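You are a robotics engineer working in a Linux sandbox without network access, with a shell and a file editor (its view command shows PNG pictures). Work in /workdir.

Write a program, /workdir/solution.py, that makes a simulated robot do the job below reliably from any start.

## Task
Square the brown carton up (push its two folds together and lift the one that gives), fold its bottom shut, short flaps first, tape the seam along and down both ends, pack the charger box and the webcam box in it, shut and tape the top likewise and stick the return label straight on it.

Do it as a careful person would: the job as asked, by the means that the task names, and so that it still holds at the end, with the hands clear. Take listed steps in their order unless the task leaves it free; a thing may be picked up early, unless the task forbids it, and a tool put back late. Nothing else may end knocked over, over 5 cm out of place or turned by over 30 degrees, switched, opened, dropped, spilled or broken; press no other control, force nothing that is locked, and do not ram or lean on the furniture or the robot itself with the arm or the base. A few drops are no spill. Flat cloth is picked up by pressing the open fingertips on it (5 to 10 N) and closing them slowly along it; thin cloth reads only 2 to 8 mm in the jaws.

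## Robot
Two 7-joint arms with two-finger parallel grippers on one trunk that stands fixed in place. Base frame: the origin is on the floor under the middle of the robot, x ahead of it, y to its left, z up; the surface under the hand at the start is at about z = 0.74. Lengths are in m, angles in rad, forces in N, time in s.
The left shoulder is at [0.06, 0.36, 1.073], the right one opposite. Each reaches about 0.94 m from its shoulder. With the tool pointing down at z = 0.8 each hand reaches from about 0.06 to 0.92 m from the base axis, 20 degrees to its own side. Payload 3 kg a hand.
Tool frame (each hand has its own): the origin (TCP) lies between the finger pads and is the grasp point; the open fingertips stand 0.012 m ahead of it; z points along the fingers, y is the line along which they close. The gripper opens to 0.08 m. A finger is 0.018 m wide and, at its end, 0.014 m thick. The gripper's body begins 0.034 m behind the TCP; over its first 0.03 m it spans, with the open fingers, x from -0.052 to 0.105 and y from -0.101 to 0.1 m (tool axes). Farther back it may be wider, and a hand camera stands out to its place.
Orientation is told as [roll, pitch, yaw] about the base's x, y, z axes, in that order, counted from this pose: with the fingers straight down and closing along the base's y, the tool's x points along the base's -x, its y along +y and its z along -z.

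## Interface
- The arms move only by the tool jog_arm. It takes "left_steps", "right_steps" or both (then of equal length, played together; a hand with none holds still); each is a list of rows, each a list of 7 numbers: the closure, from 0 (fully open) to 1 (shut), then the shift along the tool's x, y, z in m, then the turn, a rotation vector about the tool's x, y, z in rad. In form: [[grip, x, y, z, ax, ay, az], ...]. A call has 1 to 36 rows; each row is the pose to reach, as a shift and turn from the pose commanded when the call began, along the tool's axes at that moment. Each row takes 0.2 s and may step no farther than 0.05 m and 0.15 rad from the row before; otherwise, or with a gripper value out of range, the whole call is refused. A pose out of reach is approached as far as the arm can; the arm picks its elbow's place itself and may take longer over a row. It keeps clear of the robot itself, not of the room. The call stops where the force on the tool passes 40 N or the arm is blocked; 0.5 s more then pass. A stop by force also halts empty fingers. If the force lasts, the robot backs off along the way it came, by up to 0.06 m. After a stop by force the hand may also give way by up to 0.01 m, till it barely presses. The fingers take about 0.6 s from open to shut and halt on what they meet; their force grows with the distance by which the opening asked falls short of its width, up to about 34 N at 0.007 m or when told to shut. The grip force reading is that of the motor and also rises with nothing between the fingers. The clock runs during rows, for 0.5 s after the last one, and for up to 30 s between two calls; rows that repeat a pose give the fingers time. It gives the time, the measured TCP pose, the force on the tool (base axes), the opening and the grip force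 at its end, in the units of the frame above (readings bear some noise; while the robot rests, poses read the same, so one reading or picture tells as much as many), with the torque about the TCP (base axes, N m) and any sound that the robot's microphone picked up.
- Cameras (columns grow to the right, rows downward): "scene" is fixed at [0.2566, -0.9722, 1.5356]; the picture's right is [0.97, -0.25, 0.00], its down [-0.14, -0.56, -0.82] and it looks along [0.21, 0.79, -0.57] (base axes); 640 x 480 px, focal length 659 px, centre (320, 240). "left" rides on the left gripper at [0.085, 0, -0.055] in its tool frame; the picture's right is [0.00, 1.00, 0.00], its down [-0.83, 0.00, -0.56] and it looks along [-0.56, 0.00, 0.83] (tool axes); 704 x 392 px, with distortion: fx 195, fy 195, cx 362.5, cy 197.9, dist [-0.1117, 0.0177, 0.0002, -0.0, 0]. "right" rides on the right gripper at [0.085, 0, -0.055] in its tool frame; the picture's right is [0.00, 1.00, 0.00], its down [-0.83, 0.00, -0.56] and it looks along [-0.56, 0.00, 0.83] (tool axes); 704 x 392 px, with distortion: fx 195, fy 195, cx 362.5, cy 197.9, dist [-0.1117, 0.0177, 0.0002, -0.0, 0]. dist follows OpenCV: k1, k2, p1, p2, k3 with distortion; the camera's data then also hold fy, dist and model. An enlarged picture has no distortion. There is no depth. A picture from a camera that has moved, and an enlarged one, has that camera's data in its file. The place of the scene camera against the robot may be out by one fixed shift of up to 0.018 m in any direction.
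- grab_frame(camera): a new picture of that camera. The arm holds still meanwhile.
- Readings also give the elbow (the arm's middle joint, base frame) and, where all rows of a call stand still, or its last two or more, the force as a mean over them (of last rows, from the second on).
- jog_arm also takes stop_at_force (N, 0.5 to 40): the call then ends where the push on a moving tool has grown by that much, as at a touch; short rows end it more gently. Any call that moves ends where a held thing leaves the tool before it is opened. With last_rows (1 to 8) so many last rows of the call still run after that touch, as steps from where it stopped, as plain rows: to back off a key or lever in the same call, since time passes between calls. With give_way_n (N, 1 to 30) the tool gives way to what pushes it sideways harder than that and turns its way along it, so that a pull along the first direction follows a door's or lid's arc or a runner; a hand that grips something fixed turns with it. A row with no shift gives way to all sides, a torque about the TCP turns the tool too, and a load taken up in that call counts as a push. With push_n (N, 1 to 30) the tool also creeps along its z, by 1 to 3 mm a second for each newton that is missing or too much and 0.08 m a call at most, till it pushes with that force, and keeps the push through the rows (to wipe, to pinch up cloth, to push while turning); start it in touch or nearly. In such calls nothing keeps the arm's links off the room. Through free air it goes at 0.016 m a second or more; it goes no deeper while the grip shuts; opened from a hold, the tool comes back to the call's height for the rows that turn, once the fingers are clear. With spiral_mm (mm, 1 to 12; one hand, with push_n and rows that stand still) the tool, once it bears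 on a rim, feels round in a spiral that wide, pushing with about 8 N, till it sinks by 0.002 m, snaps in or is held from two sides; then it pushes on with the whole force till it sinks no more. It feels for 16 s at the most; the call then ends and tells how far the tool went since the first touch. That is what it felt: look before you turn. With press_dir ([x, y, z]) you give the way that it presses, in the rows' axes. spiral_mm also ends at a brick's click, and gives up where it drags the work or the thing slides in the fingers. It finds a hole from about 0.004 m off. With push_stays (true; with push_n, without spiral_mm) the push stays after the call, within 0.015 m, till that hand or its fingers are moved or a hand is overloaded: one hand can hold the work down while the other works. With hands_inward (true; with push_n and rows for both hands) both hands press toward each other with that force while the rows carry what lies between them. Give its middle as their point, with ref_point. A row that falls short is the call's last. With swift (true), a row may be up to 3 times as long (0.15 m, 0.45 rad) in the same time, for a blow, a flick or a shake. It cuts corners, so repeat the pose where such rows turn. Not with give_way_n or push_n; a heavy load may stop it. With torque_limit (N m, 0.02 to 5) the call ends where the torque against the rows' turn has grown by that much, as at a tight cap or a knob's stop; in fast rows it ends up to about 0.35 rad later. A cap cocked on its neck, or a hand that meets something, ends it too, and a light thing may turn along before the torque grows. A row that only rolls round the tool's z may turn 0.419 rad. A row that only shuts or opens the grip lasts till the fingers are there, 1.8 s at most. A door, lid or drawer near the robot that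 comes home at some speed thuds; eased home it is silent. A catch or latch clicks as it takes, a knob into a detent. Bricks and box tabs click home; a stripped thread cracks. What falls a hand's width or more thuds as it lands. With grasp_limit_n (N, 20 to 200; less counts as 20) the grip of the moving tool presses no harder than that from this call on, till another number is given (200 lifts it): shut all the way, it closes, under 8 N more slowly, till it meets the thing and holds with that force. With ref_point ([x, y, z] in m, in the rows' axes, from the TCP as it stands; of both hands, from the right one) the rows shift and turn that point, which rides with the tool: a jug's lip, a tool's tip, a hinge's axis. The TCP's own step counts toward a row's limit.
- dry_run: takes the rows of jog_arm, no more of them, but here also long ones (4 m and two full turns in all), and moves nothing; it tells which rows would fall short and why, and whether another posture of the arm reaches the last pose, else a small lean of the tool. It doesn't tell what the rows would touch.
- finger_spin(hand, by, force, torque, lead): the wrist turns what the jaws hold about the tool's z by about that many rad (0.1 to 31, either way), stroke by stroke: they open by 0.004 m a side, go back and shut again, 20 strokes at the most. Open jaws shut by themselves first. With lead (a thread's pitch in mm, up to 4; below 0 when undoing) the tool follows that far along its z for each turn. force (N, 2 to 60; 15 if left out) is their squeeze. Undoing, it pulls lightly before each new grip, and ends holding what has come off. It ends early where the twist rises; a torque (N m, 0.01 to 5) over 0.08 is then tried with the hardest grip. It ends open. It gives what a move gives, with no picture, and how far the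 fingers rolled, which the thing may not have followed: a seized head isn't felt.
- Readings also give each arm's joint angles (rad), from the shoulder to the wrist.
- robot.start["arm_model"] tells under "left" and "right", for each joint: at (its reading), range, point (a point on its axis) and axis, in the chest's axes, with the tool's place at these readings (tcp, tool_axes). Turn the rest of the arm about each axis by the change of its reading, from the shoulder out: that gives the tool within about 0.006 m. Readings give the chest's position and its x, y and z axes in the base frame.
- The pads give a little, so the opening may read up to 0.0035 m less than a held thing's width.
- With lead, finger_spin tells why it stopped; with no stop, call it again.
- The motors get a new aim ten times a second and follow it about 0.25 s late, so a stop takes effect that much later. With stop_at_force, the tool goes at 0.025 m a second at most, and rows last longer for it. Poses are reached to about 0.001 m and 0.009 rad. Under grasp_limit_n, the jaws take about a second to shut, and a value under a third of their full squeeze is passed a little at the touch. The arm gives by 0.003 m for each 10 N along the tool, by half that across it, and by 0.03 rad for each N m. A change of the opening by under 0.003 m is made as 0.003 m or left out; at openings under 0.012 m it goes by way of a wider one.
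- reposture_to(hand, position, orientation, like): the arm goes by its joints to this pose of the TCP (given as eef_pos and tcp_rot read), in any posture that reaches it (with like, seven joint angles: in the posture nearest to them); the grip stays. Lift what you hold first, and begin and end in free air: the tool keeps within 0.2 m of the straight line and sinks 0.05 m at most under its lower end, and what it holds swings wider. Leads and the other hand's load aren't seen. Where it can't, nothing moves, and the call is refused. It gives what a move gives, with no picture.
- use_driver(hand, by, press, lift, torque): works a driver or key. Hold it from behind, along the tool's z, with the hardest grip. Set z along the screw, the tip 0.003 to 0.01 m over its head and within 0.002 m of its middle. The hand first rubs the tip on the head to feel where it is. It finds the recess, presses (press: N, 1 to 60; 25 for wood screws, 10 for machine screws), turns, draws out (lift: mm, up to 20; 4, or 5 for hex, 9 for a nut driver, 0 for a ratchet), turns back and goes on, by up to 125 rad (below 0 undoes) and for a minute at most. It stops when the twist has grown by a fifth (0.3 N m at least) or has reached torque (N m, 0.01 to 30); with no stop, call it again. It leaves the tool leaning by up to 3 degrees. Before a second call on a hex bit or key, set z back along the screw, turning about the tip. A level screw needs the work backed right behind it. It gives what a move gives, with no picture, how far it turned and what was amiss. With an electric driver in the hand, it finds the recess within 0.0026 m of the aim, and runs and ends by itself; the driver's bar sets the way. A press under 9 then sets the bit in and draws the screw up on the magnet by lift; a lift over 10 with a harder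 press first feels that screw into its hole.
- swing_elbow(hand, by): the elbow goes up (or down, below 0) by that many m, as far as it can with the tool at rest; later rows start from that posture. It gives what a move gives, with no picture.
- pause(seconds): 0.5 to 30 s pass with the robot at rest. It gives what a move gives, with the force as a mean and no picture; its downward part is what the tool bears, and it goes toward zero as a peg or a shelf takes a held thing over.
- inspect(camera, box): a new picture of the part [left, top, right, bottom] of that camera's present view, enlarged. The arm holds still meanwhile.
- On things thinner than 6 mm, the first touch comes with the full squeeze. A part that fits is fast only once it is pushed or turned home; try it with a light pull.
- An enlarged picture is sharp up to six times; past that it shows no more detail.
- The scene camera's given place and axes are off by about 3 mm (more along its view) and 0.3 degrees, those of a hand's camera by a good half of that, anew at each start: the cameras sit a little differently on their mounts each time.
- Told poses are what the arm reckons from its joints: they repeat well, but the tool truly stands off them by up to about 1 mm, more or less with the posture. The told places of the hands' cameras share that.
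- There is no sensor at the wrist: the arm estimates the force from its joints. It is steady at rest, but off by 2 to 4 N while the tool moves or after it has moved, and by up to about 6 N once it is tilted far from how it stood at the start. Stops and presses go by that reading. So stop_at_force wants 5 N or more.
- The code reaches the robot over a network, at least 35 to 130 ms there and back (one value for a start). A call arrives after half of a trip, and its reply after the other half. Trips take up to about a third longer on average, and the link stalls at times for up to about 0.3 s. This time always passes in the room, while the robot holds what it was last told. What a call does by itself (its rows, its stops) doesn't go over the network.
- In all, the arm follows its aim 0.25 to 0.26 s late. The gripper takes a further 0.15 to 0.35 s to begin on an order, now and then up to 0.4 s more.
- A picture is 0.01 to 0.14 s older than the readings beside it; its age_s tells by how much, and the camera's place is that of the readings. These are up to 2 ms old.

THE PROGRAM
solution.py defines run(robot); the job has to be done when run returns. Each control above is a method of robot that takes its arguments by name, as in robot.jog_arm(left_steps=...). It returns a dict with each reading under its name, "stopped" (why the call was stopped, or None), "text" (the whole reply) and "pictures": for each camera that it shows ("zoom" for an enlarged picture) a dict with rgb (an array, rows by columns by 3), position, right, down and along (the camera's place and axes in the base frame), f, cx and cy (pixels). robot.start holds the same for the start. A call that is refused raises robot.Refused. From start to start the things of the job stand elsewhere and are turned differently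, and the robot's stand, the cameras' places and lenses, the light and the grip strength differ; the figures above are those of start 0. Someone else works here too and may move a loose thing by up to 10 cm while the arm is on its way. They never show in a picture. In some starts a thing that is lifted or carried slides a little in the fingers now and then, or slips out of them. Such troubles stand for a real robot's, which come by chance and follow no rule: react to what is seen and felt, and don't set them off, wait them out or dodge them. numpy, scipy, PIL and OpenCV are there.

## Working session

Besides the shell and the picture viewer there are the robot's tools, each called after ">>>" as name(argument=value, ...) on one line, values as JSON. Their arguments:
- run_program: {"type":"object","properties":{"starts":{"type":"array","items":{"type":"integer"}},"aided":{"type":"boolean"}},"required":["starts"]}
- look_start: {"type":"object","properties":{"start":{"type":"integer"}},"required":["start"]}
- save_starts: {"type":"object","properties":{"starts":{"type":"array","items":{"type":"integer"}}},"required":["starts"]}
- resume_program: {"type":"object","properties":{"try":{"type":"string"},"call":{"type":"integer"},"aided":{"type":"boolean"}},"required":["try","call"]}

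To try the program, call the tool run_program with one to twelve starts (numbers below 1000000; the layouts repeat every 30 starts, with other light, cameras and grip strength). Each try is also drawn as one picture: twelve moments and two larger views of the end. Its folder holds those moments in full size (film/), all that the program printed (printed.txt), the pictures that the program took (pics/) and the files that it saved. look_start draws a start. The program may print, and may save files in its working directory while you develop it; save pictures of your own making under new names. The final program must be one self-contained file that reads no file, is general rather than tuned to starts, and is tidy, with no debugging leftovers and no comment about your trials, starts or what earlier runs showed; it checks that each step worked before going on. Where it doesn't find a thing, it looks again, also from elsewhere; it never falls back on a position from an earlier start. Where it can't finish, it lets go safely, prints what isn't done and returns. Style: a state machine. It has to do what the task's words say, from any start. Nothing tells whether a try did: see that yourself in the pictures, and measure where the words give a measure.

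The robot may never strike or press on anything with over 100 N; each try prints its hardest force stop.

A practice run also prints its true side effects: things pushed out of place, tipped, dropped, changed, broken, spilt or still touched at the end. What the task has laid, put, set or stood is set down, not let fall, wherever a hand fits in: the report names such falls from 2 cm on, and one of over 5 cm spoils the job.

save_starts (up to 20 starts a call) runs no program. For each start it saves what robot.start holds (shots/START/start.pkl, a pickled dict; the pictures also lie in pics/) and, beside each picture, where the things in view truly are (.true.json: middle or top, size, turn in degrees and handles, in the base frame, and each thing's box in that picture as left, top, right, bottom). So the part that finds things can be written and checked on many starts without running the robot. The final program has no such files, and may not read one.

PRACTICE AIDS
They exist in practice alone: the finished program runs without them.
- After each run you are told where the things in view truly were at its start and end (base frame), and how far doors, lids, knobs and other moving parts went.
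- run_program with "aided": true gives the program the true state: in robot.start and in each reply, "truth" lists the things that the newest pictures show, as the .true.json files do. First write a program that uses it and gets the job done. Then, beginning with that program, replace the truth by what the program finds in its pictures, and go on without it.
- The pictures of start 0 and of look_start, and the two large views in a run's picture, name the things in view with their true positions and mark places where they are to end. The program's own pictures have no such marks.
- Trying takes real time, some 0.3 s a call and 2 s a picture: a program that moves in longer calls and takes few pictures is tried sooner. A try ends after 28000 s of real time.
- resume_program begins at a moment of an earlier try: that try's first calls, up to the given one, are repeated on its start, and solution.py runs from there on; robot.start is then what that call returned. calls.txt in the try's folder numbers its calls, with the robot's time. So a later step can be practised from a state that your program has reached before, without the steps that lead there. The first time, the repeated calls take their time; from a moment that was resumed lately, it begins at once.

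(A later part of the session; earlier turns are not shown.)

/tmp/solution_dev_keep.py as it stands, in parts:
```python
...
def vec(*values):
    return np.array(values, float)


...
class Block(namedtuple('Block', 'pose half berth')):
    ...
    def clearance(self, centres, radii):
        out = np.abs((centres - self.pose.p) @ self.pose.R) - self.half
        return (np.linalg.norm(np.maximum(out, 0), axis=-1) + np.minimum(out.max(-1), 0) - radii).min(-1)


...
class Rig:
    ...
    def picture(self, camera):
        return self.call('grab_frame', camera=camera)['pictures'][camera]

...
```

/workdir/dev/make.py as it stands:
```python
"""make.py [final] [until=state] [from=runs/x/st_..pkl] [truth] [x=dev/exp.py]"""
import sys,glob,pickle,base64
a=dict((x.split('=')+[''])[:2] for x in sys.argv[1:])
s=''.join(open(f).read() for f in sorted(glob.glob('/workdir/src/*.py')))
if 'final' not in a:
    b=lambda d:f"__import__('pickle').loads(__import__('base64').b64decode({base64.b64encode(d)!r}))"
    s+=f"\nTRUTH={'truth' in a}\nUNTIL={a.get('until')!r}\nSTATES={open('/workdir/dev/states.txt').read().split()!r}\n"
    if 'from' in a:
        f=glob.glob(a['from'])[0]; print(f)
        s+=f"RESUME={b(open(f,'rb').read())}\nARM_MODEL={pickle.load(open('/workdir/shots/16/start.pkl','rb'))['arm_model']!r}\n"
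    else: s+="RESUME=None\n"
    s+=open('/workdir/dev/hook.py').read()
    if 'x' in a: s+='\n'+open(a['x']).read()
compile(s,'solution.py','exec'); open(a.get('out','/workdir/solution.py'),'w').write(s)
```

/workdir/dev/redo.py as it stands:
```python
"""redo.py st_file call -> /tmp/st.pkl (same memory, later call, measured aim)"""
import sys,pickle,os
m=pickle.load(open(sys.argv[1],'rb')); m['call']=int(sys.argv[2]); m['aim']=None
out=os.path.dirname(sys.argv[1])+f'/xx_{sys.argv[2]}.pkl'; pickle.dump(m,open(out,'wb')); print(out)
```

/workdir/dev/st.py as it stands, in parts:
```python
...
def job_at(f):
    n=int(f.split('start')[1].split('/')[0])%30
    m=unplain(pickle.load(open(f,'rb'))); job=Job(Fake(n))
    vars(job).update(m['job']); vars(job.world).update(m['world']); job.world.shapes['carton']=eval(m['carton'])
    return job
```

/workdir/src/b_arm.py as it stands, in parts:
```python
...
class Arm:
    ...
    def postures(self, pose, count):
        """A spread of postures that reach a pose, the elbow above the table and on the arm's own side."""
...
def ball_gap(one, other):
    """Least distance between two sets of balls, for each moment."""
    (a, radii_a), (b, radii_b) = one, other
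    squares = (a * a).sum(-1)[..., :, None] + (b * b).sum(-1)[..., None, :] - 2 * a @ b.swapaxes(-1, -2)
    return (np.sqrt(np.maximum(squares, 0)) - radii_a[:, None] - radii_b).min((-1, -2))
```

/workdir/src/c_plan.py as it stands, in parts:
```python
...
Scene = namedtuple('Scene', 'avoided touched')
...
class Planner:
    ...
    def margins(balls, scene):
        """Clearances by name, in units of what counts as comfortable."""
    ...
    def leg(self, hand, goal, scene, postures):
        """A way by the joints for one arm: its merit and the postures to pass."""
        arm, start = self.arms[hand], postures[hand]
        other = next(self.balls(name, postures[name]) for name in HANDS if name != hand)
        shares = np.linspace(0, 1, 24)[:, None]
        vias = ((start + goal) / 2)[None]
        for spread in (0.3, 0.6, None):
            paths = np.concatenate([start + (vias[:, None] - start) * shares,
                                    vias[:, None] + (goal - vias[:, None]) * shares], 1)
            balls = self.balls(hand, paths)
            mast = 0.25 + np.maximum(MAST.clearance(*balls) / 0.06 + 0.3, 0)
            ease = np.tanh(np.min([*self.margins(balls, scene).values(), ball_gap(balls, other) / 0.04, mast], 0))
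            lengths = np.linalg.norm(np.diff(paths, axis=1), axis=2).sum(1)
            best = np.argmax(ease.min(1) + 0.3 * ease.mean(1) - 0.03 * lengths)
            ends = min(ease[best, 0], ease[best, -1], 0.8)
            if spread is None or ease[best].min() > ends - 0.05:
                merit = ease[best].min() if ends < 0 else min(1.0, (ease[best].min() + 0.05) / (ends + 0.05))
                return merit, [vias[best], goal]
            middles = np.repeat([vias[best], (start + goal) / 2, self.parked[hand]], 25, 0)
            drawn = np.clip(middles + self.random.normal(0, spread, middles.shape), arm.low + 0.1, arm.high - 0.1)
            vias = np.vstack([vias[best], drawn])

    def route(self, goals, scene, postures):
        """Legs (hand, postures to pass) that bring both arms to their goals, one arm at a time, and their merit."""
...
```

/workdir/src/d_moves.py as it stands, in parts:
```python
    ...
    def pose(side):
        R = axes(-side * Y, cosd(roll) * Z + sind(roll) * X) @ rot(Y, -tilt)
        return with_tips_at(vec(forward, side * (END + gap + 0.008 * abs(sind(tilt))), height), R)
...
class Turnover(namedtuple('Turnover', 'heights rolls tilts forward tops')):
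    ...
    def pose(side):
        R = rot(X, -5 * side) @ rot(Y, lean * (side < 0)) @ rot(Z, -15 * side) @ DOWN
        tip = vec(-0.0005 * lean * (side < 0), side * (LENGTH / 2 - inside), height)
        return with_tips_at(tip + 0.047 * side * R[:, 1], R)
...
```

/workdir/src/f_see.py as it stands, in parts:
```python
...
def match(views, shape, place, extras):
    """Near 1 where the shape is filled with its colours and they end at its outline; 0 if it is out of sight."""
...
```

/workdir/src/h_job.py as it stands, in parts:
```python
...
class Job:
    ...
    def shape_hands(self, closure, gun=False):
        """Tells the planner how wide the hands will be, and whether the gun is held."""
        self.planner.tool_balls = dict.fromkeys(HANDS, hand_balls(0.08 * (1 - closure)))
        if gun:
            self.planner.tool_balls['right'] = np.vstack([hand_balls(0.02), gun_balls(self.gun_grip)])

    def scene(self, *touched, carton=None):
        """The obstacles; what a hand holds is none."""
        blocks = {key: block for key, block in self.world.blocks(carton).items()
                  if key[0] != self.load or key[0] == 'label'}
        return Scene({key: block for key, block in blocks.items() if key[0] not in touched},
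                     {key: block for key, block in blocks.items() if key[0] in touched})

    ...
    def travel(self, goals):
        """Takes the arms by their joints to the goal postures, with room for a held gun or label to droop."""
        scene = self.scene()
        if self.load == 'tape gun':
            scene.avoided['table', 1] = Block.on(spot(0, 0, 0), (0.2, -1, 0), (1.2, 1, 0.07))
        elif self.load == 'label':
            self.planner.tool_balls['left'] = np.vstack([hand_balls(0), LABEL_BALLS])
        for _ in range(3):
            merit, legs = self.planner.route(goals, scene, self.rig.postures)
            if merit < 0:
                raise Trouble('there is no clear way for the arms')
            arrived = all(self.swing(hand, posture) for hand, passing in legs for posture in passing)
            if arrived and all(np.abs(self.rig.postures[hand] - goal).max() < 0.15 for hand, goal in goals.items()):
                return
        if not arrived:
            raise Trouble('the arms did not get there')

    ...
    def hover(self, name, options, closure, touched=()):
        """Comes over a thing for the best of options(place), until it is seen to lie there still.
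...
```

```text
truly, parts that move: brown carton back top flap turns from 90 (shut) to 0 (open) degrees: 0 at the start, -87.6 to 90.3 on the way, 90.2 at the end; brown carton right top flap turns from 90 (shut) to 0 (open) degrees: -0 at the start, -0.2 to 153.8 on the way, 93.3 at the end; brown carton front top flap turns from 90 (shut) to 0 (open) degrees: 0 at the start, -87.3 to 90.3 on the way, 90.3 at the end; brown carton left top flap turns from 90 (shut) to 0 (open) degrees: 0 at the start, -0.2 to 145.3 on the way, 90 at the end; brown carton back wall turns from 90 (shut) to 0 (open) degrees: 178 at the start, 45.7 to 178 on the way, 92.6 at the end; brown carton right wall turns from 90 (shut) to 0 (open) degrees: 2 at the start, 2 to 134.3 on the way, 87.4 at the end; brown carton left wall turns from 90 (shut) to 0 (open) degrees: 2 at the start, 2 to 134.3 on the way, 87.4 at the end; brown carton back bottom flap turns from 90 (shut) to 0 (open) degrees: 0 at the start, -1.5 to 90.5 on the way, 90 at the end
346 STOP stopped (right hand): the force on the tool passed its limit at 53 N (
spread: a change of posture was stopped: stopped (right hand): the force on the tool passed its limit at 53 N (the readings are from after the stop); the commanded pose is now the measured one
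@ 346 Done.
end 662 check_label 1003s

start 900018: the program ran to its end; ended at 1224 s after 672 calls; force stops 0; side effects: none; picture: runs/095_start900018/film.png
truly, at the start (base frame, m): brown carton middle [0.42, -0.055, 0.742], turned -90.0 degrees; charger box middle [0.329, 0.205, 0.758], turned -96.0 degrees; brown carton inside top [0.375, -0.055, 0.818], turned -90.0 degrees; webcam box middle [0.437, 0.236, 0.76], turned -172.0 degrees; return label middle [0.6, 0.185, 0.815], turned -90.0 degrees; carton leaflet middle [0.709, -0.13, 0.882], turned -90.0 degrees; brown carton back top flap middle [0.509, -0.205, 0.751], turned to 0.0 degrees (shut 90.0, open 0.0); brown carton front top flap middle [0.509, -0.055, 0.742], turned to 0.0 degrees (shut 90.0, open 0.0); brown carton right top flap middle [0.505, -0.24, 0.744], turned to -0.0 degrees (shut 90.0, open 0.0); brown carton left top flap middle [0.505, -0.02, 0.748], turned to 0.0 degrees (shut 90.0, open 0.0); brown carton back wall middle [0.42, -0.205, 0.751], turned to 178.0 degrees (shut 90.0, open 0.0); label feeder middle [0.626, 0.185, 0.777], turned -90.0 degrees; brown carton right wall middle [0.42, -0.24, 0.744], turned to 2.0 degrees (shut 90.0, open 0.0); brown carton left wall middle [0.42, -0.02, 0.748], turned to 2.0 degrees (shut 90.0, open 0.0); brown carton back bottom flap middle [0.331, -0.205, 0.751], turned to 0.0 degrees (shut 90.0, open 0.0); brown carton right bottom flap middle [0.335, -0.24, 0.744], turned to -0.0 degrees (shut 90.0, open 0.0)
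truly, at the end (base frame, m): brown carton middle [0.474, -0.265, 0.792], turned -109.0 degrees; return label middle [0.427, -0.252, 0.845], turned 161.0 degrees; brown carton right top flap middle [0.375, -0.313, 0.838], turned to 91.9 degrees (shut 90.0, open 0.0); brown carton front top flap middle [0.438, -0.253, 0.843], turned to 90.3 degrees (shut 90.0, open 0.0); brown carton right wall middle [0.364, -0.35, 0.792], turned to 87.4 degrees (shut 90.0, open 0.0); brown carton back top flap middle [0.362, -0.235, 0.843], turned to 90.1 degrees (shut 90.0, open 0.0); red tape gun middle [0.451, -0.458, 0.769], turned 4.0 degrees; brown carton left top flap middle [0.425, -0.174, 0.839], turned to 90.0 degrees (shut 90.0, open 0.0)
truly, parts that move: brown carton back top flap turns from 90 (shut) to 0 (open) degrees: 0 at the start, -87.2 to 90.3 on the way, 90.1 at the end; brown carton front top flap turns from 90 (shut) to 0 (open) degrees: 0 at the start, -87.8 to 90.3 on the way, 90.3 at the end; brown carton right top flap turns from 90 (shut) to 0 (open) degrees: -0 at the start, -0.1 to 151.5 on the way, 91.9 at the end; brown carton left top flap turns from 90 (shut) to 0 (open) degrees: 0 at the start, 0 to 147 on the way, 90 at the end; brown carton back wall turns from 90 (shut) to 0 (open) degrees: 178 at the start, 47.2 to 178 on the way, 92.6 at the end; brown carton right wall turns from 90 (shut) to 0 (open) degrees: 2 at the start, 2 to 132.8 on the way, 87.4 at the end; brown carton left wall turns from 90 (shut) to 0 (open) degrees: 2 at the start, 2 to 132.8 on the way, 87.4 at the end; brown carton back bottom flap turns from 90 (shut) to 0 (open) degrees: 0 at the start, -2 to 90.5 on the way, 90 at the end
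Done.
end 672 check_label 1057s

start 900009: the program ran to its end; ended at 1185 s after 659 calls; force stops 0; side effects: none; picture: runs/095_start900009/film.png
truly, at the start (base frame, m): brown carton middle [0.444, -0.065, 0.742], turned -96.0 degrees; charger box middle [0.355, 0.162, 0.758], turned -101.0 degrees; brown carton inside top [0.4, -0.06, 0.818], turned -96.0 degrees; webcam box middle [0.478, 0.191, 0.76], turned 60.0 degrees; return label middle [0.6, 0.185, 0.815], turned -90.0 degrees; carton leaflet middle [0.709, -0.13, 0.882], turned -90.0 degrees; brown carton back top flap middle [0.517, -0.223, 0.751], turned to 0.0 degrees (shut 90.0, open 0.0); brown carton right top flap middle [0.509, -0.258, 0.744], turned to -0.0 degrees (shut 90.0, open 0.0); label feeder middle [0.626, 0.185, 0.777], turned -90.0 degrees; brown carton back wall middle [0.428, -0.214, 0.751], turned to 178.0 degrees (shut 90.0, open 0.0); brown carton right wall middle [0.424, -0.249, 0.744], turned to 2.0 degrees (shut 90.0, open 0.0); brown carton front top flap middle [0.532, -0.074, 0.742], turned to 0.0 degrees (shut 90.0, open 0.0); brown carton left top flap middle [0.532, -0.039, 0.748], turned to 0.0 degrees (shut 90.0, open 0.0); brown carton left wall middle [0.448, -0.03, 0.748], turned to 2.0 degrees (shut 90.0, open 0.0); brown carton back bottom flap middle [0.34, -0.205, 0.751], turned to 0.0 degrees (shut 90.0, open 0.0); red tape gun middle [0.454, -0.426, 0.769], turned 2.0 degrees
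truly, at the end (base frame, m): brown carton middle [0.472, -0.271, 0.792], turned -108.0 degrees; return label middle [0.427, -0.26, 0.845], turned 163.0 degrees; brown carton right top flap middle [0.374, -0.32, 0.838], turned to 91.8 degrees (shut 90.0, open 0.0); brown carton front top flap middle [0.436, -0.259, 0.843], turned to 90.3 degrees (shut 90.0, open 0.0); brown carton right wall middle [0.363, -0.356, 0.792], turned to 87.5 degrees (shut 90.0, open 0.0); brown carton back top flap middle [0.36, -0.241, 0.843], turned to 90.1 degrees (shut 90.0, open 0.0); red tape gun middle [0.455, -0.461, 0.769], turned 4.0 degrees; brown carton left top flap middle [0.422, -0.18, 0.839], turned to 90.0 degrees (shut 90.0, open 0.0)
truly, parts that move: brown carton back top flap turns from 90 (shut) to 0 (open) degrees: 0 at the start, -88.1 to 90.3 on the way, 90.1 at the end; brown carton right top flap turns from 90 (shut) to 0 (open) degrees: -0 at the start, -0.2 to 151.4 on the way, 91.8 at the end; brown carton back wall turns from 90 (shut) to 0 (open) degrees: 178 at the start, 46.8 to 178 on the way, 92.5 at the end; brown carton right wall turns from 90 (shut) to 0 (open) degrees: 2 at the start, 2 to 133.2 on the way, 87.5 at the end; brown carton front top flap turns from 90 (shut) to 0 (open) degrees: 0 at the start, -87.7 to 90.3 on the way, 90.3 at the end; brown carton left top flap turns from 90 (shut) to 0 (open) degrees: 0 at the start, -0.3 to 146.5 on the way, 90 at the end; brown carton left wall turns from 90 (shut) to 0 (open) degrees: 2 at the start, 2 to 133.2 on the way, 87.5 at the end; brown carton back bottom flap turns from 90 (shut) to 0 (open) degrees: 0 at the start, -2.3 to 90.5 on the way, 90 at the end
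408 take_box webcam box moved [-12.  40.] 0.8
Done.
end 658 check_label 1026s

start 900013: the program ran to its end; ended at 1116 s after 617 calls; force stops 0; side effects: none; picture: runs/095_start900013/film.png
truly, at the start (base frame, m): brown carton middle [0.47, -0.155, 0.742], turned -90.0 degrees; charger box middle [0.399, 0.029, 0.758], turned 169.0 degrees; brown carton inside top [0.425, -0.155, 0.818], turned -90.0 degrees; webcam box middle [0.556, 0.016, 0.76], turned -90.0 degrees; return label middle [0.65, 0.085, 0.815], turned -90.0 degrees; brown carton back top flap middle [0.559, -0.305, 0.751], turned to 0.0 degrees (shut 90.0, open 0.0); brown carton back wall middle [0.47, -0.305, 0.751], turned to 178.0 degrees (shut 90.0, open 0.0); brown carton front top flap middle [0.559, -0.155, 0.742], turned to 0.0 degrees (shut 90.0, open 0.0); carton leaflet middle [0.759, -0.23, 0.882], turned -90.0 degrees; label feeder middle [0.676, 0.085, 0.777], turned -90.0 degrees; brown carton left top flap middle [0.555, -0.12, 0.748], turned to 0.0 degrees (shut 90.0, open 0.0); brown carton left wall middle [0.47, -0.12, 0.748], turned to 2.0 degrees (shut 90.0, open 0.0); brown carton back bottom flap middle [0.381, -0.305, 0.751], turned to 0.0 degrees (shut 90.0, open 0.0); brown carton front bottom flap middle [0.381, -0.155, 0.742], turned to 0.0 degrees (shut 90.0, open 0.0); brown carton left bottom flap middle [0.385, -0.12, 0.748], turned to 0.0 degrees (shut 90.0, open 0.0); red tape gun middle [0.504, -0.526, 0.769], turned 2.0 degrees
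truly, at the end (base frame, m): brown carton middle [0.456, -0.205, 0.792], turned -100.0 degrees; return label middle [0.408, -0.203, 0.845], turned 171.0 degrees; brown carton right top flap middle [0.366, -0.267, 0.838], turned to 91.6 degrees (shut 90.0, open 0.0); brown carton right wall middle [0.361, -0.305, 0.792], turned to 87.6 degrees (shut 90.0, open 0.0); red tape gun middle [0.505, -0.524, 0.769], turned 3.0 degrees; brown carton front top flap middle [0.419, -0.198, 0.843], turned to 90.3 degrees (shut 90.0, open 0.0); brown carton back top flap middle [0.342, -0.191, 0.843], turned to 90.2 degrees (shut 90.0, open 0.0)
truly, parts that move: brown carton back top flap turns from 90 (shut) to 0 (open) degrees: 0 at the start, -87.9 to 90.3 on the way, 90.2 at the end; brown carton back wall turns from 90 (shut) to 0 (open) degrees: 178 at the start, 45 to 178 on the way, 92.4 at the end; brown carton front top flap turns from 90 (shut) to 0 (open) degrees: 0 at the start, -87.5 to 90.3 on the way, 90.3 at the end; brown carton left top flap turns from 90 (shut) to 0 (open) degrees: 0 at the start, -0.2 to 147 on the way, 90 at the end; brown carton left wall turns from 90 (shut) to 0 (open) degrees: 2 at the start, 2 to 135 on the way, 87.6 at the end; brown carton back bottom flap turns from 90 (shut) to 0 (open) degrees: 0 at the start, -2.5 to 90.5 on the way, 90 at the end; brown carton front bottom flap turns from 90 (shut) to 0 (open) degrees: 0 at the start, -1.2 to 90.4 on the way, 90 at the end; brown carton left bottom flap turns from 90 (shut) to 0 (open) degrees: 0 at the start, -0.1 to 145.9 on the way, 89.7 at the end
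Done.
end 617 check_label 935s

start 900023: the program ran to its end; ended at 1125 s after 619 calls; force stops 0; side effects: none; picture: runs/095_start900023/film.png
truly, at the start (base frame, m): brown carton middle [0.633, -0.055, 0.742], turned -135.0 degrees; charger box middle [0.73, 0.165, 0.758], turned -140.0 degrees; brown carton inside top [0.601, -0.024, 0.818], turned -135.0 degrees; webcam box middle [0.804, 0.096, 0.76], turned 131.0 degrees; return label middle [0.849, -0.008, 0.815], turned -140.0 degrees; brown carton left bottom flap middle [0.598, 0.03, 0.748], turned to 0.0 degrees (shut 90.0, open 0.0); brown carton back wall middle [0.526, -0.161, 0.751], turned to 178.0 degrees (shut 90.0, open 0.0); brown carton back top flap middle [0.589, -0.224, 0.751], turned to 0.0 degrees (shut 90.0, open 0.0); brown carton front bottom flap middle [0.57, 0.008, 0.742], turned to 0.0 degrees (shut 90.0, open 0.0); brown carton back bottom flap middle [0.464, -0.098, 0.751], turned to 0.0 degrees (shut 90.0, open 0.0); red tape gun middle [0.409, -0.362, 0.769], turned -39.0 degrees; brown carton left wall middle [0.658, -0.03, 0.748], turned to 2.0 degrees (shut 90.0, open 0.0); carton leaflet middle [0.798, -0.346, 0.882], turned -135.0 degrees; brown carton front top flap middle [0.695, -0.118, 0.742], turned to 0.0 degrees (shut 90.0, open 0.0); brown carton left top flap middle [0.717, -0.091, 0.748], turned to 0.0 degrees (shut 90.0, open 0.0)
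truly, at the end (base frame, m): brown carton middle [0.539, -0.18, 0.792], turned -128.0 degrees; return label middle [0.502, -0.154, 0.845], turned 141.0 degrees; red tape gun middle [0.409, -0.36, 0.769], turned -37.0 degrees; brown carton right top flap middle [0.43, -0.193, 0.837], turned to 93.5 degrees (shut 90.0, open 0.0)
truly, parts that move: brown carton left bottom flap turns from 90 (shut) to 0 (open) degrees: 0 at the start, -0.1 to 146 on the way, 89.7 at the end; brown carton back wall turns from 90 (shut) to 0 (open) degrees: 178 at the start, 45 to 178 on the way, 92.5 at the end; brown carton back top flap turns from 90 (shut) to 0 (open) degrees: 0 at the start, -88.4 to 90.3 on the way, 90.1 at the end; brown carton front bottom flap turns from 90 (shut) to 0 (open) degrees: 0 at the start, -1.5 to 90.3 on the way, 90 at the end; brown carton back bottom flap turns from 90 (shut) to 0 (open) degrees: 0 at the start, -1.5 to 90.4 on the way, 90 at the end; brown carton left wall turns from 90 (shut) to 0 (open) degrees: 2 at the start, 2 to 135 on the way, 87.5 at the end; brown carton front top flap turns from 90 (shut) to 0 (open) degrees: 0 at the start, -88.5 to 90.3 on the way, 90.3 at the end; brown carton left top flap turns from 90 (shut) to 0 (open) degrees: 0 at the start, -0.4 to 145.7 on the way, 90 at the end
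Done.
end 619 check_label 929s

start 900020: the program ran to its end; ended at 1182 s after 660 calls; force stops 0; side effects: none; picture: runs/095_start900020/film.png
truly, at the start (base frame, m): brown carton middle [0.388, -0.088, 0.742], turned -79.0 degrees; charger box middle [0.37, 0.134, 0.758], turned 10.0 degrees; brown carton inside top [0.344, -0.097, 0.818], turned -79.0 degrees; webcam box middle [0.526, 0.147, 0.76], turned -106.0 degrees; return label middle [0.664, 0.119, 0.815], turned -80.0 degrees; carton leaflet middle [0.709, -0.18, 0.882], turned -90.0 degrees; label feeder middle [0.689, 0.123, 0.777], turned -80.0 degrees; brown carton back top flap middle [0.505, -0.218, 0.751], turned to 0.0 degrees (shut 90.0, open 0.0); red tape gun middle [0.453, -0.462, 0.769], turned -9.0 degrees; brown carton back wall middle [0.417, -0.235, 0.751], turned to 178.0 degrees (shut 90.0, open 0.0); brown carton back bottom flap middle [0.33, -0.252, 0.751], turned to 0.0 degrees (shut 90.0, open 0.0); brown carton front top flap middle [0.475, -0.071, 0.742], turned to 0.0 degrees (shut 90.0, open 0.0); brown carton left top flap middle [0.465, -0.037, 0.748], turned to 0.0 degrees (shut 90.0, open 0.0); brown carton left wall middle [0.381, -0.054, 0.748], turned to 2.0 degrees (shut 90.0, open 0.0)
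truly, at the end (base frame, m): return label middle [0.428, -0.239, 0.845], turned 161.0 degrees; brown carton right top flap middle [0.375, -0.296, 0.837], turned to 93.3 degrees (shut 90.0, open 0.0); brown carton right wall middle [0.364, -0.332, 0.792], turned to 87.5 degrees (shut 90.0, open 0.0); brown carton front top flap middle [0.437, -0.235, 0.843], turned to 90.3 degrees (shut 90.0, open 0.0); red tape gun middle [0.453, -0.459, 0.769], turned -7.0 degrees; brown carton back top flap middle [0.362, -0.217, 0.843], turned to 90.2 degrees (shut 90.0, open 0.0)
truly, parts that move: brown carton back top flap turns from 90 (shut) to 0 (open) degrees: 0 at the start, -86.8 to 90.3 on the way, 90.2 at the end; brown carton back wall turns from 90 (shut) to 0 (open) degrees: 178 at the start, 46.4 to 178 on the way, 92.5 at the end; brown carton back bottom flap turns from 90 (shut) to 0 (open) degrees: 0 at the start, -2.2 to 90.5 on the way, 90 at the end; brown carton front top flap turns from 90 (shut) to 0 (open) degrees: 0 at the start, -88 to 90.3 on the way, 90.3 at the end; brown carton left top flap turns from 90 (shut) to 0 (open) degrees: 0 at the start, -0.2 to 144.5 on the way, 90 at the end; brown carton left wall turns from 90 (shut) to 0 (open) degrees: 2 at the start, 2 to 133.6 on the way, 87.5 at the end; brown carton left bottom flap turns from 90 (shut) to 0 (open) degrees: 0 at the start, -0.2 to 146.2 on the way, 89.7 at the end; brown carton front bottom flap turns from 90 (shut) to 0 (open) degrees: 0 at the start, -1.5 to 90.4 on the way, 90 at the end
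Done.
end 660 check_label 957s
```

```bash
cd /workdir; grep -n "== spread" runs/095_start810029/log.txt | head -2; awk '/== check_upright/{p=1} p{print} /== free_box/{if(p) exit}' runs/095_start810029/log.txt | cut -c1-170 | tail -42; ls runs/095_start810029/st_3[2-5]*; grep -n "^34[4-7] " runs/095_start810029/calls.txt
```

```text
482:[345] == spread t=610.2
488:[347] == spread t=615.8
  route 1.00 ['left', 'right']
  [330] rep left FL[2.5, 0.9, -2.7] FR[-0.4, 1.3, -0.1] w 0.0365 0.036  
  [331] rep left FL[2.2, 0.0, -3.1] FR[0.2, 1.4, 0.2] w 0.0365 0.036  
  [332] rep right FL[0.0, -0.1, -4.6] FR[-0.1, 0.5, 1.3] w 0.0365 0.036  
  [333] rep right FL[1.7, -0.7, -1.9] FR[0.1, 0.6, 0.8] w 0.0365 0.036  
  [334] rep right FL[2.2, -0.4, -2.3] FR[-1.9, 0.8, 0.6] w 0.0365 0.036  
  [335] rep right FL[1.8, -0.6, -2.9] FR[-0.8, 0.4, -0.9] w 0.0365 0.036  
  [336] rep right FL[1.6, -1.4, -2.9] FR[-0.4, -0.2, -0.6] w 0.0365 0.036  
  [337] jog LR FL[1.6, -1.3, -2.9] FR[-0.4, -0.1, -0.6] w 0.0365 0.036  
  [338] jog LR FL[1.4, -1.5, -3.5] FR[-1.4, 0.9, -0.7] w 0.0475 0.048  
  [340] spy carton m=1.06 [ 0.371 -0.144] -1.8 ex=[1. 4. 5. 1.] moved [1. 1.] -0.3
  [341] jog LR FL[1.0, -1.1, -1.6] FR[0.1, 1.6, 0.1] w 0.0475 0.048  
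  [342] jog LR FL[1.6, -1.6, -0.8] FR[-0.3, 1.9, 0.3] w 0.0032 0.0032  
  [343] jog LR FL[0.8, -1.6, -2.1] FR[-1.2, 0.7, -0.2] w 0.0032 0.0032  
  [344] jog LR FL[1.3, -1.0, -1.9] FR[-1.3, 0.1, 0.4] w 0.048 0.0475  
  [345] jog LR FL[2.8, 0.1, -2.3] FR[-0.8, 0.7, -1.1] w 0.048 0.0475  
[345] == spread t=610.2
  plan left 0.80 other arm
  route 1.00 ['right', 'left']
  [346] rep right FL[1.8, 1.1, -2.7] FR[-1.0, 1.2, -1.5] w 0.048 0.0475  stopped (right hand): the force on the tool passed its limit at 53 N (the readings are from after
[346] TROUBLE <run_path>.Trouble: a change of posture was stopped: stopped (right hand): the force on the tool passed its limit at 53 N (the readings are from after the s
  [347] jog LR FL[2.0, 0.2, -1.2] FR[0.0, 1.0, -1.7] w 0.048 0.0475  
[347] == spread t=615.8
  plan left 0.80 other arm
  route 1.00 ['left', 'right']
  [348] rep left FL[3.3, 0.3, -2.9] FR[0.0, 1.3, -1.4] w 0.048 0.0475  
  [349] rep left FL[2.9, 2.0, -2.3] FR[-0.2, 1.1, -1.4] w 0.048 0.0475  
  [350] rep right FL[0.9, 0.4, -4.2] FR[-1.3, 1.6, -0.2] w 0.048 0.0475  
  [351] rep right FL[0.5, 1.6, -3.5] FR[-2.0, 1.1, -2.1] w 0.048 0.0475  
  [352] rep right FL[1.0, 0.3, -1.0] FR[-0.8, 0.7, 0.3] w 0.048 0.0475  
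  [353] rep right FL[2.9, -0.6, -2.7] FR[0.1, 0.6, 0.8] w 0.048 0.0475  
  [354] rep right FL[2.1, 0.3, -1.7] FR[-0.8, 1.5, 0.7] w 0.048 0.0475  
  [355] rep right FL[0.0, 1.3, -2.4] FR[-0.7, 0.4, 0.0] w 0.048 0.0475  
  [356] jog LR FL[0.0, 1.1, -2.5] FR[-0.5, 0.5, -0.2] w 0.048 0.0475  
  [357] jog LR FL[0.0, 1.2, -2.5] FR[-0.5, 0.5, -0.3] w 0.0 0.0  
  [359] spy carton m=1.06 [ 0.388 -0.232] -15.8 ex=[5. 6. 2. 2.] moved [-4. -6.] -0.0
  [360] jog LR FL[1.6, 2.3, -1.5] FR[-0.4, 2.0, -0.3] w 0.0 0.0  
  [361] jog LR FL[-2.1, 2.2, 2.4] FR[0.8, 1.4, 4.7] w 0.0 0.0  
  [362] pau  FL[-1.5, 1.6, 1.6] FR[1.2, 1.2, 3.8] w 0.0 0.0  
  [363] jog LR FL[0.9, 1.3, -3.8] FR[-0.9, 0.6, -1.7] w 0.0 0.0  
  [365] spy carton m=1.09 [ 0.388 -0.232] -15.5 ex=[-52. -51.   4.   1.] moved [-1.  0.] 0.3
[365] == free_box t=647.5
runs/095_start810029/st_329_carry.pkl
runs/095_start810029/st_345_spread.pkl
runs/095_start810029/st_347_spread.pkl
344:344 609.0 s jog_arm
345:345 610.2 s jog_arm
346:346 613.2 s reposture_to
347:347 615.8 s jog_arm
```

```bash
cd /workdir; cat > dev/exp.py <<'E'
def experiment(job):
    rig = job.rig; arm = job.planner.arms['right']
    old = rig.repose
    def repose(hand, pose, like):
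        q0 = rig.postures[hand]
        print(hand, 'from', np.round(q0, 2), np.round(rig.pose(hand).p, 3), 'to', np.round(like, 2), np.round(pose.p, 3))
        print('  line', [np.round(job.planner.arms[hand].pose(q).p, 3).tolist() for q in np.linspace(q0, like, 5)[1:4]])
        try: return old(hand, pose, like)
        finally: print('  at', np.round(rig.postures[hand], 2), np.round(rig.pose(hand).p, 3), np.round(rig.pose(hand).R[:, 2], 2), rig.readings['text'][:10])
    rig.repose = repose
    print('left', np.round(rig.postures['left'], 2), np.round(rig.pose('left').p, 3))
    try:
        job.hover('carton', spreading_options, 1)
    except Trouble as e:
        print(e); print([l[:300] for l in rig.readings['text'].splitlines() if not re.match(r'(left|right|chest|clock)[_ :]', l)])
        for cam in ('left', 'right', 'scene'): rig.picture(cam)
E
python dev/make.py from='runs/095_start810029/st_345_spread.pkl' x=dev/exp.py
```

```text
runs/095_start810029/st_345_spread.pkl
```

>>> resume_program(try="runs/095_start810029", call=345)

```text
start 810029: the program ran to its end; ended at 631 s after 13 calls; force stops 0; side effects: none; picture: runs/096_start810029/film.png
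truly, at the start (base frame, m): brown carton middle [0.42, -0.105, 0.742], turned -90.0 degrees; charger box middle [0.335, 0.115, 0.758], turned -86.0 degrees; brown carton inside top [0.375, -0.105, 0.818], turned -90.0 degrees; webcam box middle [0.468, 0.131, 0.76], turned -57.0 degrees; return label middle [0.6, 0.135, 0.815], turned -90.0 degrees; carton leaflet middle [0.709, -0.18, 0.882], turned -90.0 degrees; label feeder middle [0.626, 0.135, 0.777], turned -90.0 degrees; brown carton back top flap middle [0.509, -0.255, 0.751], turned to 0.0 degrees (shut 90.0, open 0.0); brown carton right top flap middle [0.505, -0.29, 0.744], turned to -0.0 degrees (shut 90.0, open 0.0); brown carton front top flap middle [0.509, -0.105, 0.742], turned to 0.0 degrees (shut 90.0, open 0.0); brown carton left top flap middle [0.505, -0.07, 0.748], turned to 0.0 degrees (shut 90.0, open 0.0); brown carton back wall middle [0.42, -0.255, 0.751], turned to 178.0 degrees (shut 90.0, open 0.0); brown carton right wall middle [0.42, -0.29, 0.744], turned to 2.0 degrees (shut 90.0, open 0.0); brown carton left wall middle [0.42, -0.07, 0.748], turned to 2.0 degrees (shut 90.0, open 0.0); red tape gun middle [0.454, -0.476, 0.769], turned 2.0 degrees; brown carton back bottom flap middle [0.331, -0.255, 0.751], turned to 0.0 degrees (shut 90.0, open 0.0)
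truly, at the end (base frame, m): brown carton middle [0.462, -0.247, 0.792], turned -108.0 degrees; charger box middle [0.335, 0.115, 0.758], turned -86.0 degrees; webcam box middle [0.468, 0.131, 0.76], turned -57.0 degrees; return label middle [0.6, 0.135, 0.815], turned -90.0 degrees; brown carton front top flap middle [0.462, -0.247, 0.881], turned to 0.7 degrees (shut 90.0, open 0.0); brown carton back top flap middle [0.315, -0.205, 0.881], turned to 0.6 degrees (shut 90.0, open 0.0); brown carton right top flap middle [0.353, -0.332, 0.877], turned to -0.1 degrees (shut 90.0, open 0.0); brown carton left top flap middle [0.423, -0.12, 0.877], turned to -0.2 degrees (shut 90.0, open 0.0); brown carton back wall middle [0.314, -0.205, 0.792], turned to 92.6 degrees (shut 90.0, open 0.0); brown carton right wall middle [0.353, -0.332, 0.792], turned to 87.4 degrees (shut 90.0, open 0.0); brown carton left wall middle [0.423, -0.12, 0.792], turned to 87.4 degrees (shut 90.0, open 0.0); brown carton back bottom flap middle [0.35, -0.217, 0.742], turned to 90.1 degrees (shut 90.0, open 0.0); brown carton front bottom flap middle [0.426, -0.235, 0.742], turned to 90.2 degrees (shut 90.0, open 0.0); brown carton right bottom flap middle [0.364, -0.295, 0.749], turned to 94.7 degrees (shut 90.0, open 0.0); brown carton left bottom flap middle [0.413, -0.156, 0.746], turned to 89.9 degrees (shut 90.0, open 0.0); carton leaflet middle [0.709, -0.18, 0.882], turned -90.0 degrees
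truly, parts that move: brown carton back top flap turns from 90 (shut) to 0 (open) degrees: 0 at the start, 0 to 1 on the way, 0.6 at the end; brown carton right top flap turns from 90 (shut) to 0 (open) degrees: -0 at the start, -0.2 to -0 on the way, -0.1 at the end; brown carton front top flap turns from 90 (shut) to 0 (open) degrees: 0 at the start, 0 to 1.2 on the way, 0.7 at the end; brown carton left top flap turns from 90 (shut) to 0 (open) degrees: 0 at the start, -0.2 to 0 on the way, -0.2 at the end; brown carton back wall turns from 90 (shut) to 0 (open) degrees: 178 at the start, 45.7 to 178 on the way, 92.6 at the end; brown carton right wall turns from 90 (shut) to 0 (open) degrees: 2 at the start, 2 to 134.3 on the way, 87.4 at the end; brown carton left wall turns from 90 (shut) to 0 (open) degrees: 2 at the start, 2 to 134.3 on the way, 87.4 at the end; brown carton back bottom flap turns from 90 (shut) to 0 (open) degrees: 0 at the start, -1.5 to 90.5 on the way, 90.1 at the end
[[0.449, -0.51, 0.959], [0.463, -0.539, 0.998], [0.477, -0.561, 1.053]]
  at [-1.3   0.05  0.93  1.86 -0.2   1.69  0.46] [ 0.487 -0.572  1.12 ] [-0.45 -0.   -0.89] clock: 615
right from [-1.3   0.05  0.93  1.86 -0.2   1.69  0.46] [ 0.487 -0.572  1.12 ] to [-0.9  -0.42  0.35  1.41  0.16  1.94  0.19] [ 0.413 -0.479  1.474]
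  line [[0.492, -0.569, 1.202], [0.484, -0.551, 1.292], [0.459, -0.52, 1.384]]
  at [-0.85 -0.41  0.33  1.41  0.14  1.94  0.21] [ 0.413 -0.479  1.474] [ 0.15 -0.08 -0.99] clock: 617
right from [-0.85 -0.41  0.33  1.41  0.14  1.94  0.21] [ 0.413 -0.479  1.474] to [-0.22 -0.5  -0.08  1.64 -0.01  1.81 -0.38] [ 0.4   -0.479  1.441]
  line [[0.407, -0.477, 1.469], [0.402, -0.476, 1.463], [0.4, -0.477, 1.453]]
  at [-0.22 -0.5  -0.08  1.64 -0.01  1.81 -0.38] [ 0.4   -0.479  1.44 ] [ 0.19 -0.03 -0.98] clock: 620
right from [-0.22 -0.5  -0.08  1.64 -0.01  1.81 -0.38] [ 0.4   -0.479  1.44 ] to [ 0.41 -0.6  -0.48  1.86 -0.16  1.69 -0.96] [ 0.433 -0.473  1.353]
  line [[0.403, -0.481, 1.425], [0.41, -0.481, 1.405], [0.42, -0.479, 1.381]]
  at [ 0.39 -0.59 -0.47  1.86 -0.16  1.68 -0.97] [ 0.433 -0.473  1.354] [ 0.14  0.1  -0.99] clock: 621
right from [ 0.39 -0.59 -0.47  1.86 -0.16  1.68 -0.97] [ 0.433 -0.473  1.354] to [ 1.03 -0.7  -0.88  2.09 -0.32  1.56 -1.55] [ 0.482 -0.395  1.207]
  line [[0.447, -0.462, 1.322], [0.461, -0.446, 1.287], [0.473, -0.423, 1.248]]
  at [ 1.   -0.67 -0.87  2.09 -0.3   1.55 -1.57] [ 0.483 -0.395  1.207] [-0.07  0.19 -0.98] clock: 623
right from [ 1.   -0.67 -0.87  2.09 -0.3   1.55 -1.57] [ 0.483 -0.395  1.207] to [ 1.66 -0.79 -1.29  2.31 -0.47  1.43 -2.13] [ 0.451 -0.243  1.03 ]
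  line [[0.486, -0.362, 1.165], [0.483, -0.325, 1.12], [0.472, -0.284, 1.075]]
  at [ 1.65 -0.76 -1.29  2.31 -0.44  1.42 -2.15] [ 0.45  -0.243  1.03 ] [-0.36  0.1  -0.93] clock: 625
left from [ 1.07  0.18 -0.11  2.1   0.03  0.86  0.67] [ 0.386 -0.108  0.974] to [ 1.15  0.19 -0.08  2.05 -0.2   0.8   0.93] [ 0.368 -0.158  1.   ]
  line [[0.382, -0.121, 0.98], [0.378, -0.133, 0.986], [0.373, -0.145, 0.993]]
  at [ 1.17  0.19 -0.1   2.05 -0.2   0.81  0.93] [ 0.368 -0.158  0.999] [ 0.19 -0.02 -0.98] clock: 626
left from [ 1.17  0.19 -0.1   2.05 -0.2   0.81  0.93] [ 0.368 -0.158  0.999] to [ 1.22  0.2  -0.05  2.   -0.43  0.75  1.18] [ 0.337 -0.211  1.03 ]
  line [[0.361, -0.171, 1.006], [0.354, -0.184, 1.014], [0.346, -0.198, 1.022]]
  at [ 1.26  0.2  -0.1   2.   -0.43  0.75  1.19] [ 0.336 -0.211  1.029] [ 0.37 -0.1  -0.93] clock: 627
end 358 None 11s
```

```bash
cd /workdir; head -9 runs/096_start810029/printed.txt | cut -c1-200; grep "plan\|route" runs/096_start810029/log.txt
```

```text
left [ 1.07  0.18 -0.11  2.1   0.03  0.86  0.67] [ 0.385 -0.108  0.974]
right from [-2.05  0.98  2.05  2.77 -0.92  1.18  1.01] [ 0.402 -0.346  0.974] to [-1.66  0.51  1.48  2.32 -0.56  1.43  0.74] [ 0.435 -0.475  0.933]
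  line [[0.41, -0.372, 0.95], [0.417, -0.403, 0.933], [0.425, -0.438, 0.926]]
  at [-1.65  0.47  1.46  2.32 -0.53  1.41  0.7 ] [ 0.435 -0.474  0.934] [-0.52 -0.03 -0.85] clock: 613
right from [-1.65  0.47  1.46  2.32 -0.53  1.41  0.7 ] [ 0.435 -0.474  0.934] to [-1.28  0.05  0.92  1.87 -0.2   1.69  0.46] [ 0.487 -0.572  1.12 ]
  line [[0.449, -0.51, 0.959], [0.463, -0.539, 0.998], [0.477, -0.561, 1.053]]
  at [-1.3   0.05  0.93  1.86 -0.2   1.69  0.46] [ 0.487 -0.572  1.12 ] [-0.45 -0.   -0.89] clock: 615
right from [-1.3   0.05  0.93  1.86 -0.2   1.69  0.46] [ 0.487 -0.572  1.12 ] to [-0.9  -0.42  0.35  1.41  0.16  1.94  0.19] [ 0.413 -0.479  1.474]
  line [[0.492, -0.569, 1.202], [0.484, -0.551, 1.292], [0.459, -0.52, 1.384]]
  plan left 0.83 other arm
  route 1.00 ['right', 'left']
```

```bash
cd /workdir; cat > dev/exp.py <<'E'
def experiment(job):
    rig = job.rig; hand = 'right'
    print(np.round(rig.postures[hand], 2), np.round(rig.pose(hand).p, 3), np.round(rig.pose(hand).R, 2).tolist(), rig.readings['right_elbow'])
    print([l[:300] for l in rig.readings['text'].splitlines() if not re.match(r'(left|right|chest|clock)[_ :]', l)])
    job.shape_hands(0.4)
    q0 = vec(-2.05, 0.98, 2.05, 2.77, -0.92, 1.18, 1.01)
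    for q in np.linspace(q0, rig.postures[hand], 5):
        balls = job.planner.balls(hand, q)
        m = job.planner.margins(balls, job.scene()); k = min(m, key=m.get)
        print(k, round(float(m[k]), 2), round(float(m['carton', 0]), 2), round(float(ball_gap(balls, job.planner.balls('left', rig.postures['left']))), 3))
    for cam in ('left', 'right', 'scene'): rig.picture(cam)
E
python dev/redo.py runs/095_start810029/st_345_spread.pkl 346; python dev/make.py from='runs/095_start810029/xx_346.pkl' x=dev/exp.py
```

```text
runs/095_start810029/xx_346.pkl
runs/095_start810029/xx_346.pkl
```

>>> resume_program(try="runs/095_start810029", call=346)

```text
start 810029: the program ran to its end; ended at 614 s after 3 calls; force stops 1, the hardest at 53 N; side effects: none; picture: runs/097_start810029/film.png
truly, at the start (base frame, m): brown carton middle [0.42, -0.105, 0.742], turned -90.0 degrees; charger box middle [0.335, 0.115, 0.758], turned -86.0 degrees; brown carton inside top [0.375, -0.105, 0.818], turned -90.0 degrees; webcam box middle [0.468, 0.131, 0.76], turned -57.0 degrees; return label middle [0.6, 0.135, 0.815], turned -90.0 degrees; carton leaflet middle [0.709, -0.18, 0.882], turned -90.0 degrees; label feeder middle [0.626, 0.135, 0.777], turned -90.0 degrees; brown carton back top flap middle [0.509, -0.255, 0.751], turned to 0.0 degrees (shut 90.0, open 0.0); brown carton right top flap middle [0.505, -0.29, 0.744], turned to -0.0 degrees (shut 90.0, open 0.0); brown carton front top flap middle [0.509, -0.105, 0.742], turned to 0.0 degrees (shut 90.0, open 0.0); brown carton left top flap middle [0.505, -0.07, 0.748], turned to 0.0 degrees (shut 90.0, open 0.0); brown carton back wall middle [0.42, -0.255, 0.751], turned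 to 178.0 degrees (shut 90.0, open 0.0); brown carton right wall middle [0.42, -0.29, 0.744], turned to 2.0 degrees (shut 90.0, open 0.0); brown carton left wall middle [0.42, -0.07, 0.748], turned to 2.0 degrees (shut 90.0, open 0.0); red tape gun middle [0.454, -0.476, 0.769], turned 2.0 degrees; brown carton back bottom flap middle [0.331, -0.255, 0.751], turned to 0.0 degrees (shut 90.0, open 0.0)
truly, at the end (base frame, m): brown carton middle [0.465, -0.25, 0.792], turned -106.0 degrees; charger box middle [0.335, 0.115, 0.758], turned -86.0 degrees; brown carton inside top [0.391, -0.229, 0.748], turned -106.0 degrees; webcam box middle [0.468, 0.131, 0.76], turned -57.0 degrees; return label middle [0.6, 0.135, 0.815], turned -90.0 degrees; brown carton left top flap middle [0.42, -0.125, 0.877], turned to -0.2 degrees (shut 90.0, open 0.0); brown carton right top flap middle [0.36, -0.34, 0.877], turned to -0.1 degrees (shut 90.0, open 0.0); brown carton front top flap middle [0.465, -0.25, 0.881], turned to 0.3 degrees (shut 90.0, open 0.0); brown carton back top flap middle [0.316, -0.215, 0.881], turned to 1.1 degrees (shut 90.0, open 0.0); brown carton right wall middle [0.36, -0.34, 0.792], turned to 87.4 degrees (shut 90.0, open 0.0); brown carton left wall middle [0.42, -0.125, 0.792], turned to 87.4 degrees (shut 90.0, open 0.0); red tape gun middle [0.451, -0.51, 0.769], turned 4.0 degrees; brown carton right bottom flap middle [0.369, -0.303, 0.748], turned to 94.2 degrees (shut 90.0, open 0.0); brown carton back wall middle [0.315, -0.215, 0.792], turned to 92.6 degrees (shut 90.0, open 0.0); brown carton left bottom flap middle [0.412, -0.162, 0.746], turned to 89.9 degrees (shut 90.0, open 0.0); brown carton front bottom flap middle [0.428, -0.24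, 0.742], turned to 90.2 degrees (shut 90.0, open 0.0)
truly, parts that move: brown carton back top flap turns from 90 (shut) to 0 (open) degrees: 0 at the start, 0 to 1.1 on the way, 1.1 at the end; brown carton right top flap turns from 90 (shut) to 0 (open) degrees: -0 at the start, -0.1 to -0 on the way, -0.1 at the end; brown carton front top flap turns from 90 (shut) to 0 (open) degrees: 0 at the start, 0 to 0.7 on the way, 0.3 at the end; brown carton left top flap turns from 90 (shut) to 0 (open) degrees: 0 at the start, -0.2 to 0 on the way, -0.2 at the end; brown carton back wall turns from 90 (shut) to 0 (open) degrees: 178 at the start, 92.6 to 178 on the way, 92.6 at the end; brown carton right wall turns from 90 (shut) to 0 (open) degrees: 2 at the start, 2 to 87.4 on the way, 87.4 at the end; brown carton left wall turns from 90 (shut) to 0 (open) degrees: 2 at the start, 2 to 87.4 on the way, 87.4 at the end; brown carton back bottom flap turns from 90 (shut) to 0 (open) degrees: 0 at the start, 0 to 90.1 on the way, 90.1 at the end
[-1.89  0.7   1.76  2.58 -0.73  1.11  0.74] [ 0.439 -0.392  0.928] [[-0.94, 0.26, -0.2], [0.26, 0.96, 0.04], [0.2, -0.01, -0.98]] [0.0781, -0.566, 1.326]
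['stops so far: 1, the hardest at 53 N', 'stopped (right hand): the force on the tool passed its limit at 53 N (the readings are from after the stop); the commanded pose is now the measured one']
own arm 1.71 3.65 0.049
own arm 2.05 2.33 0.063
('carton', 0) 1.09 1.09 0.08
('carton', 0) -0.03 -0.03 0.1
('carton', 0) -0.1 -0.1 0.114
end 349 None 2s
```

```bash
cd /workdir; python - <<'E'
import sys; sys.path.insert(0,'dev'); from ed import *
sub('src/c_plan.py','''        """A way by the joints for one arm: its merit and the postures to pass."""
''','''        """A way by the joints for one arm: its merit and the postures to pass.

        Near its ends it need keep no clearer than they are.
        """
''')
sub('src/c_plan.py','''            lengths = np.linalg.norm(np.diff(paths, axis=1), axis=2).sum(1)
            best = np.argmax(ease.min(1) + 0.3 * ease.mean(1) - 0.03 * lengths)
            ends = min(ease[best, 0], ease[best, -1], 0.8)
            if spread is None or ease[best].min() > ends - 0.05:
                merit = ease[best].min() if ends < 0 else min(1.0, (ease[best].min() + 0.05) / (ends + 0.05))
                return merit, [vias[best], goal]
''','''            wanted = np.min([ease[0, end] + np.abs(paths - paths[0, end]).max(2) / 2 for end in (0, -1)], 0)
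            merits = ((ease + 0.03) / (np.clip(wanted, 0, 0.8) + 0.03)).min(1)
            lengths = np.linalg.norm(np.diff(paths, axis=1), axis=2).sum(1)
            best = np.argmax(merits + 0.3 * ease.mean(1) - 0.03 * lengths)
            if spread is None or merits[best] > 0.92:
                return merits[best], [vias[best], goal]
''')
sub('src/h_job.py','''        """Takes the arms by their joints to the goal postures, with room for a held gun or label to droop."""
        scene = self.scene()
''','''        """Takes the arms by their joints to the goal postures, wide of all things; a held gun or label may droop."""
        scene = Scene({key: block._replace(berth=0.035) for key, block in self.scene().avoided.items()}, {})
''')
E
python dev/make.py; cat > /tmp/t7.py <<'E'
exec(open('/workdir/dev/st.py').read())
import time
job=job_at('runs/095_start810029/st_345_spread.pkl')
P={'left':vec(1.07,0.18,-0.11,2.1,0.03,0.86,0.67),'right':vec(-2.05,0.98,2.05,2.77,-0.92,1.18,1.01)}
G={'left':vec(1.22,0.2,-0.05,2.,-0.43,0.75,1.18),'right':vec(1.66,-0.79,-1.29,2.31,-0.47,1.43,-2.13)}
job.shape_hands(1)
scene = Scene({key: block._replace(berth=0.035) for key, block in job.scene().avoided.items()}, {})
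for i in range(8):
    t=time.time(); m,legs=job.planner.route(G,scene,P); dt=time.time()-t
    now=dict(P); out=[]
    for hand,ps in legs:
        way=np.vstack([np.linspace(a,b,100) for a,b in zip([now[hand],*ps],ps)]); now[hand]=ps[-1]
        c,r=job.planner.balls(hand,way)
        out.append((hand,round(float(scene.avoided['carton',0].clearance(c,r).min()),3),round(float(np.abs(np.diff(way,axis=0)).max(1).sum()),1)))
    print(round(m,2),round(dt,1),out)
E
OMP_NUM_THREADS=1 python /tmp/t7.py
```

```text
1.0 0.6 [('left', 0.038, 0.5), ('right', 0.023, 5.0)]
1.0 0.5 [('left', 0.038, 0.5), ('right', 0.017, 4.3)]
1.0 0.5 [('left', 0.038, 0.5), ('right', 0.032, 4.1)]
1.0 0.5 [('left', 0.038, 0.5), ('right', 0.037, 4.4)]
1.0 0.6 [('left', 0.038, 0.5), ('right', 0.018, 4.7)]
1.0 0.5 [('left', 0.038, 0.5), ('right', 0.025, 5.0)]
1.0 0.5 [('left', 0.038, 0.5), ('right', 0.024, 5.4)]
1.0 0.5 [('left', 0.038, 0.5), ('right', 0.037, 4.0)]
```

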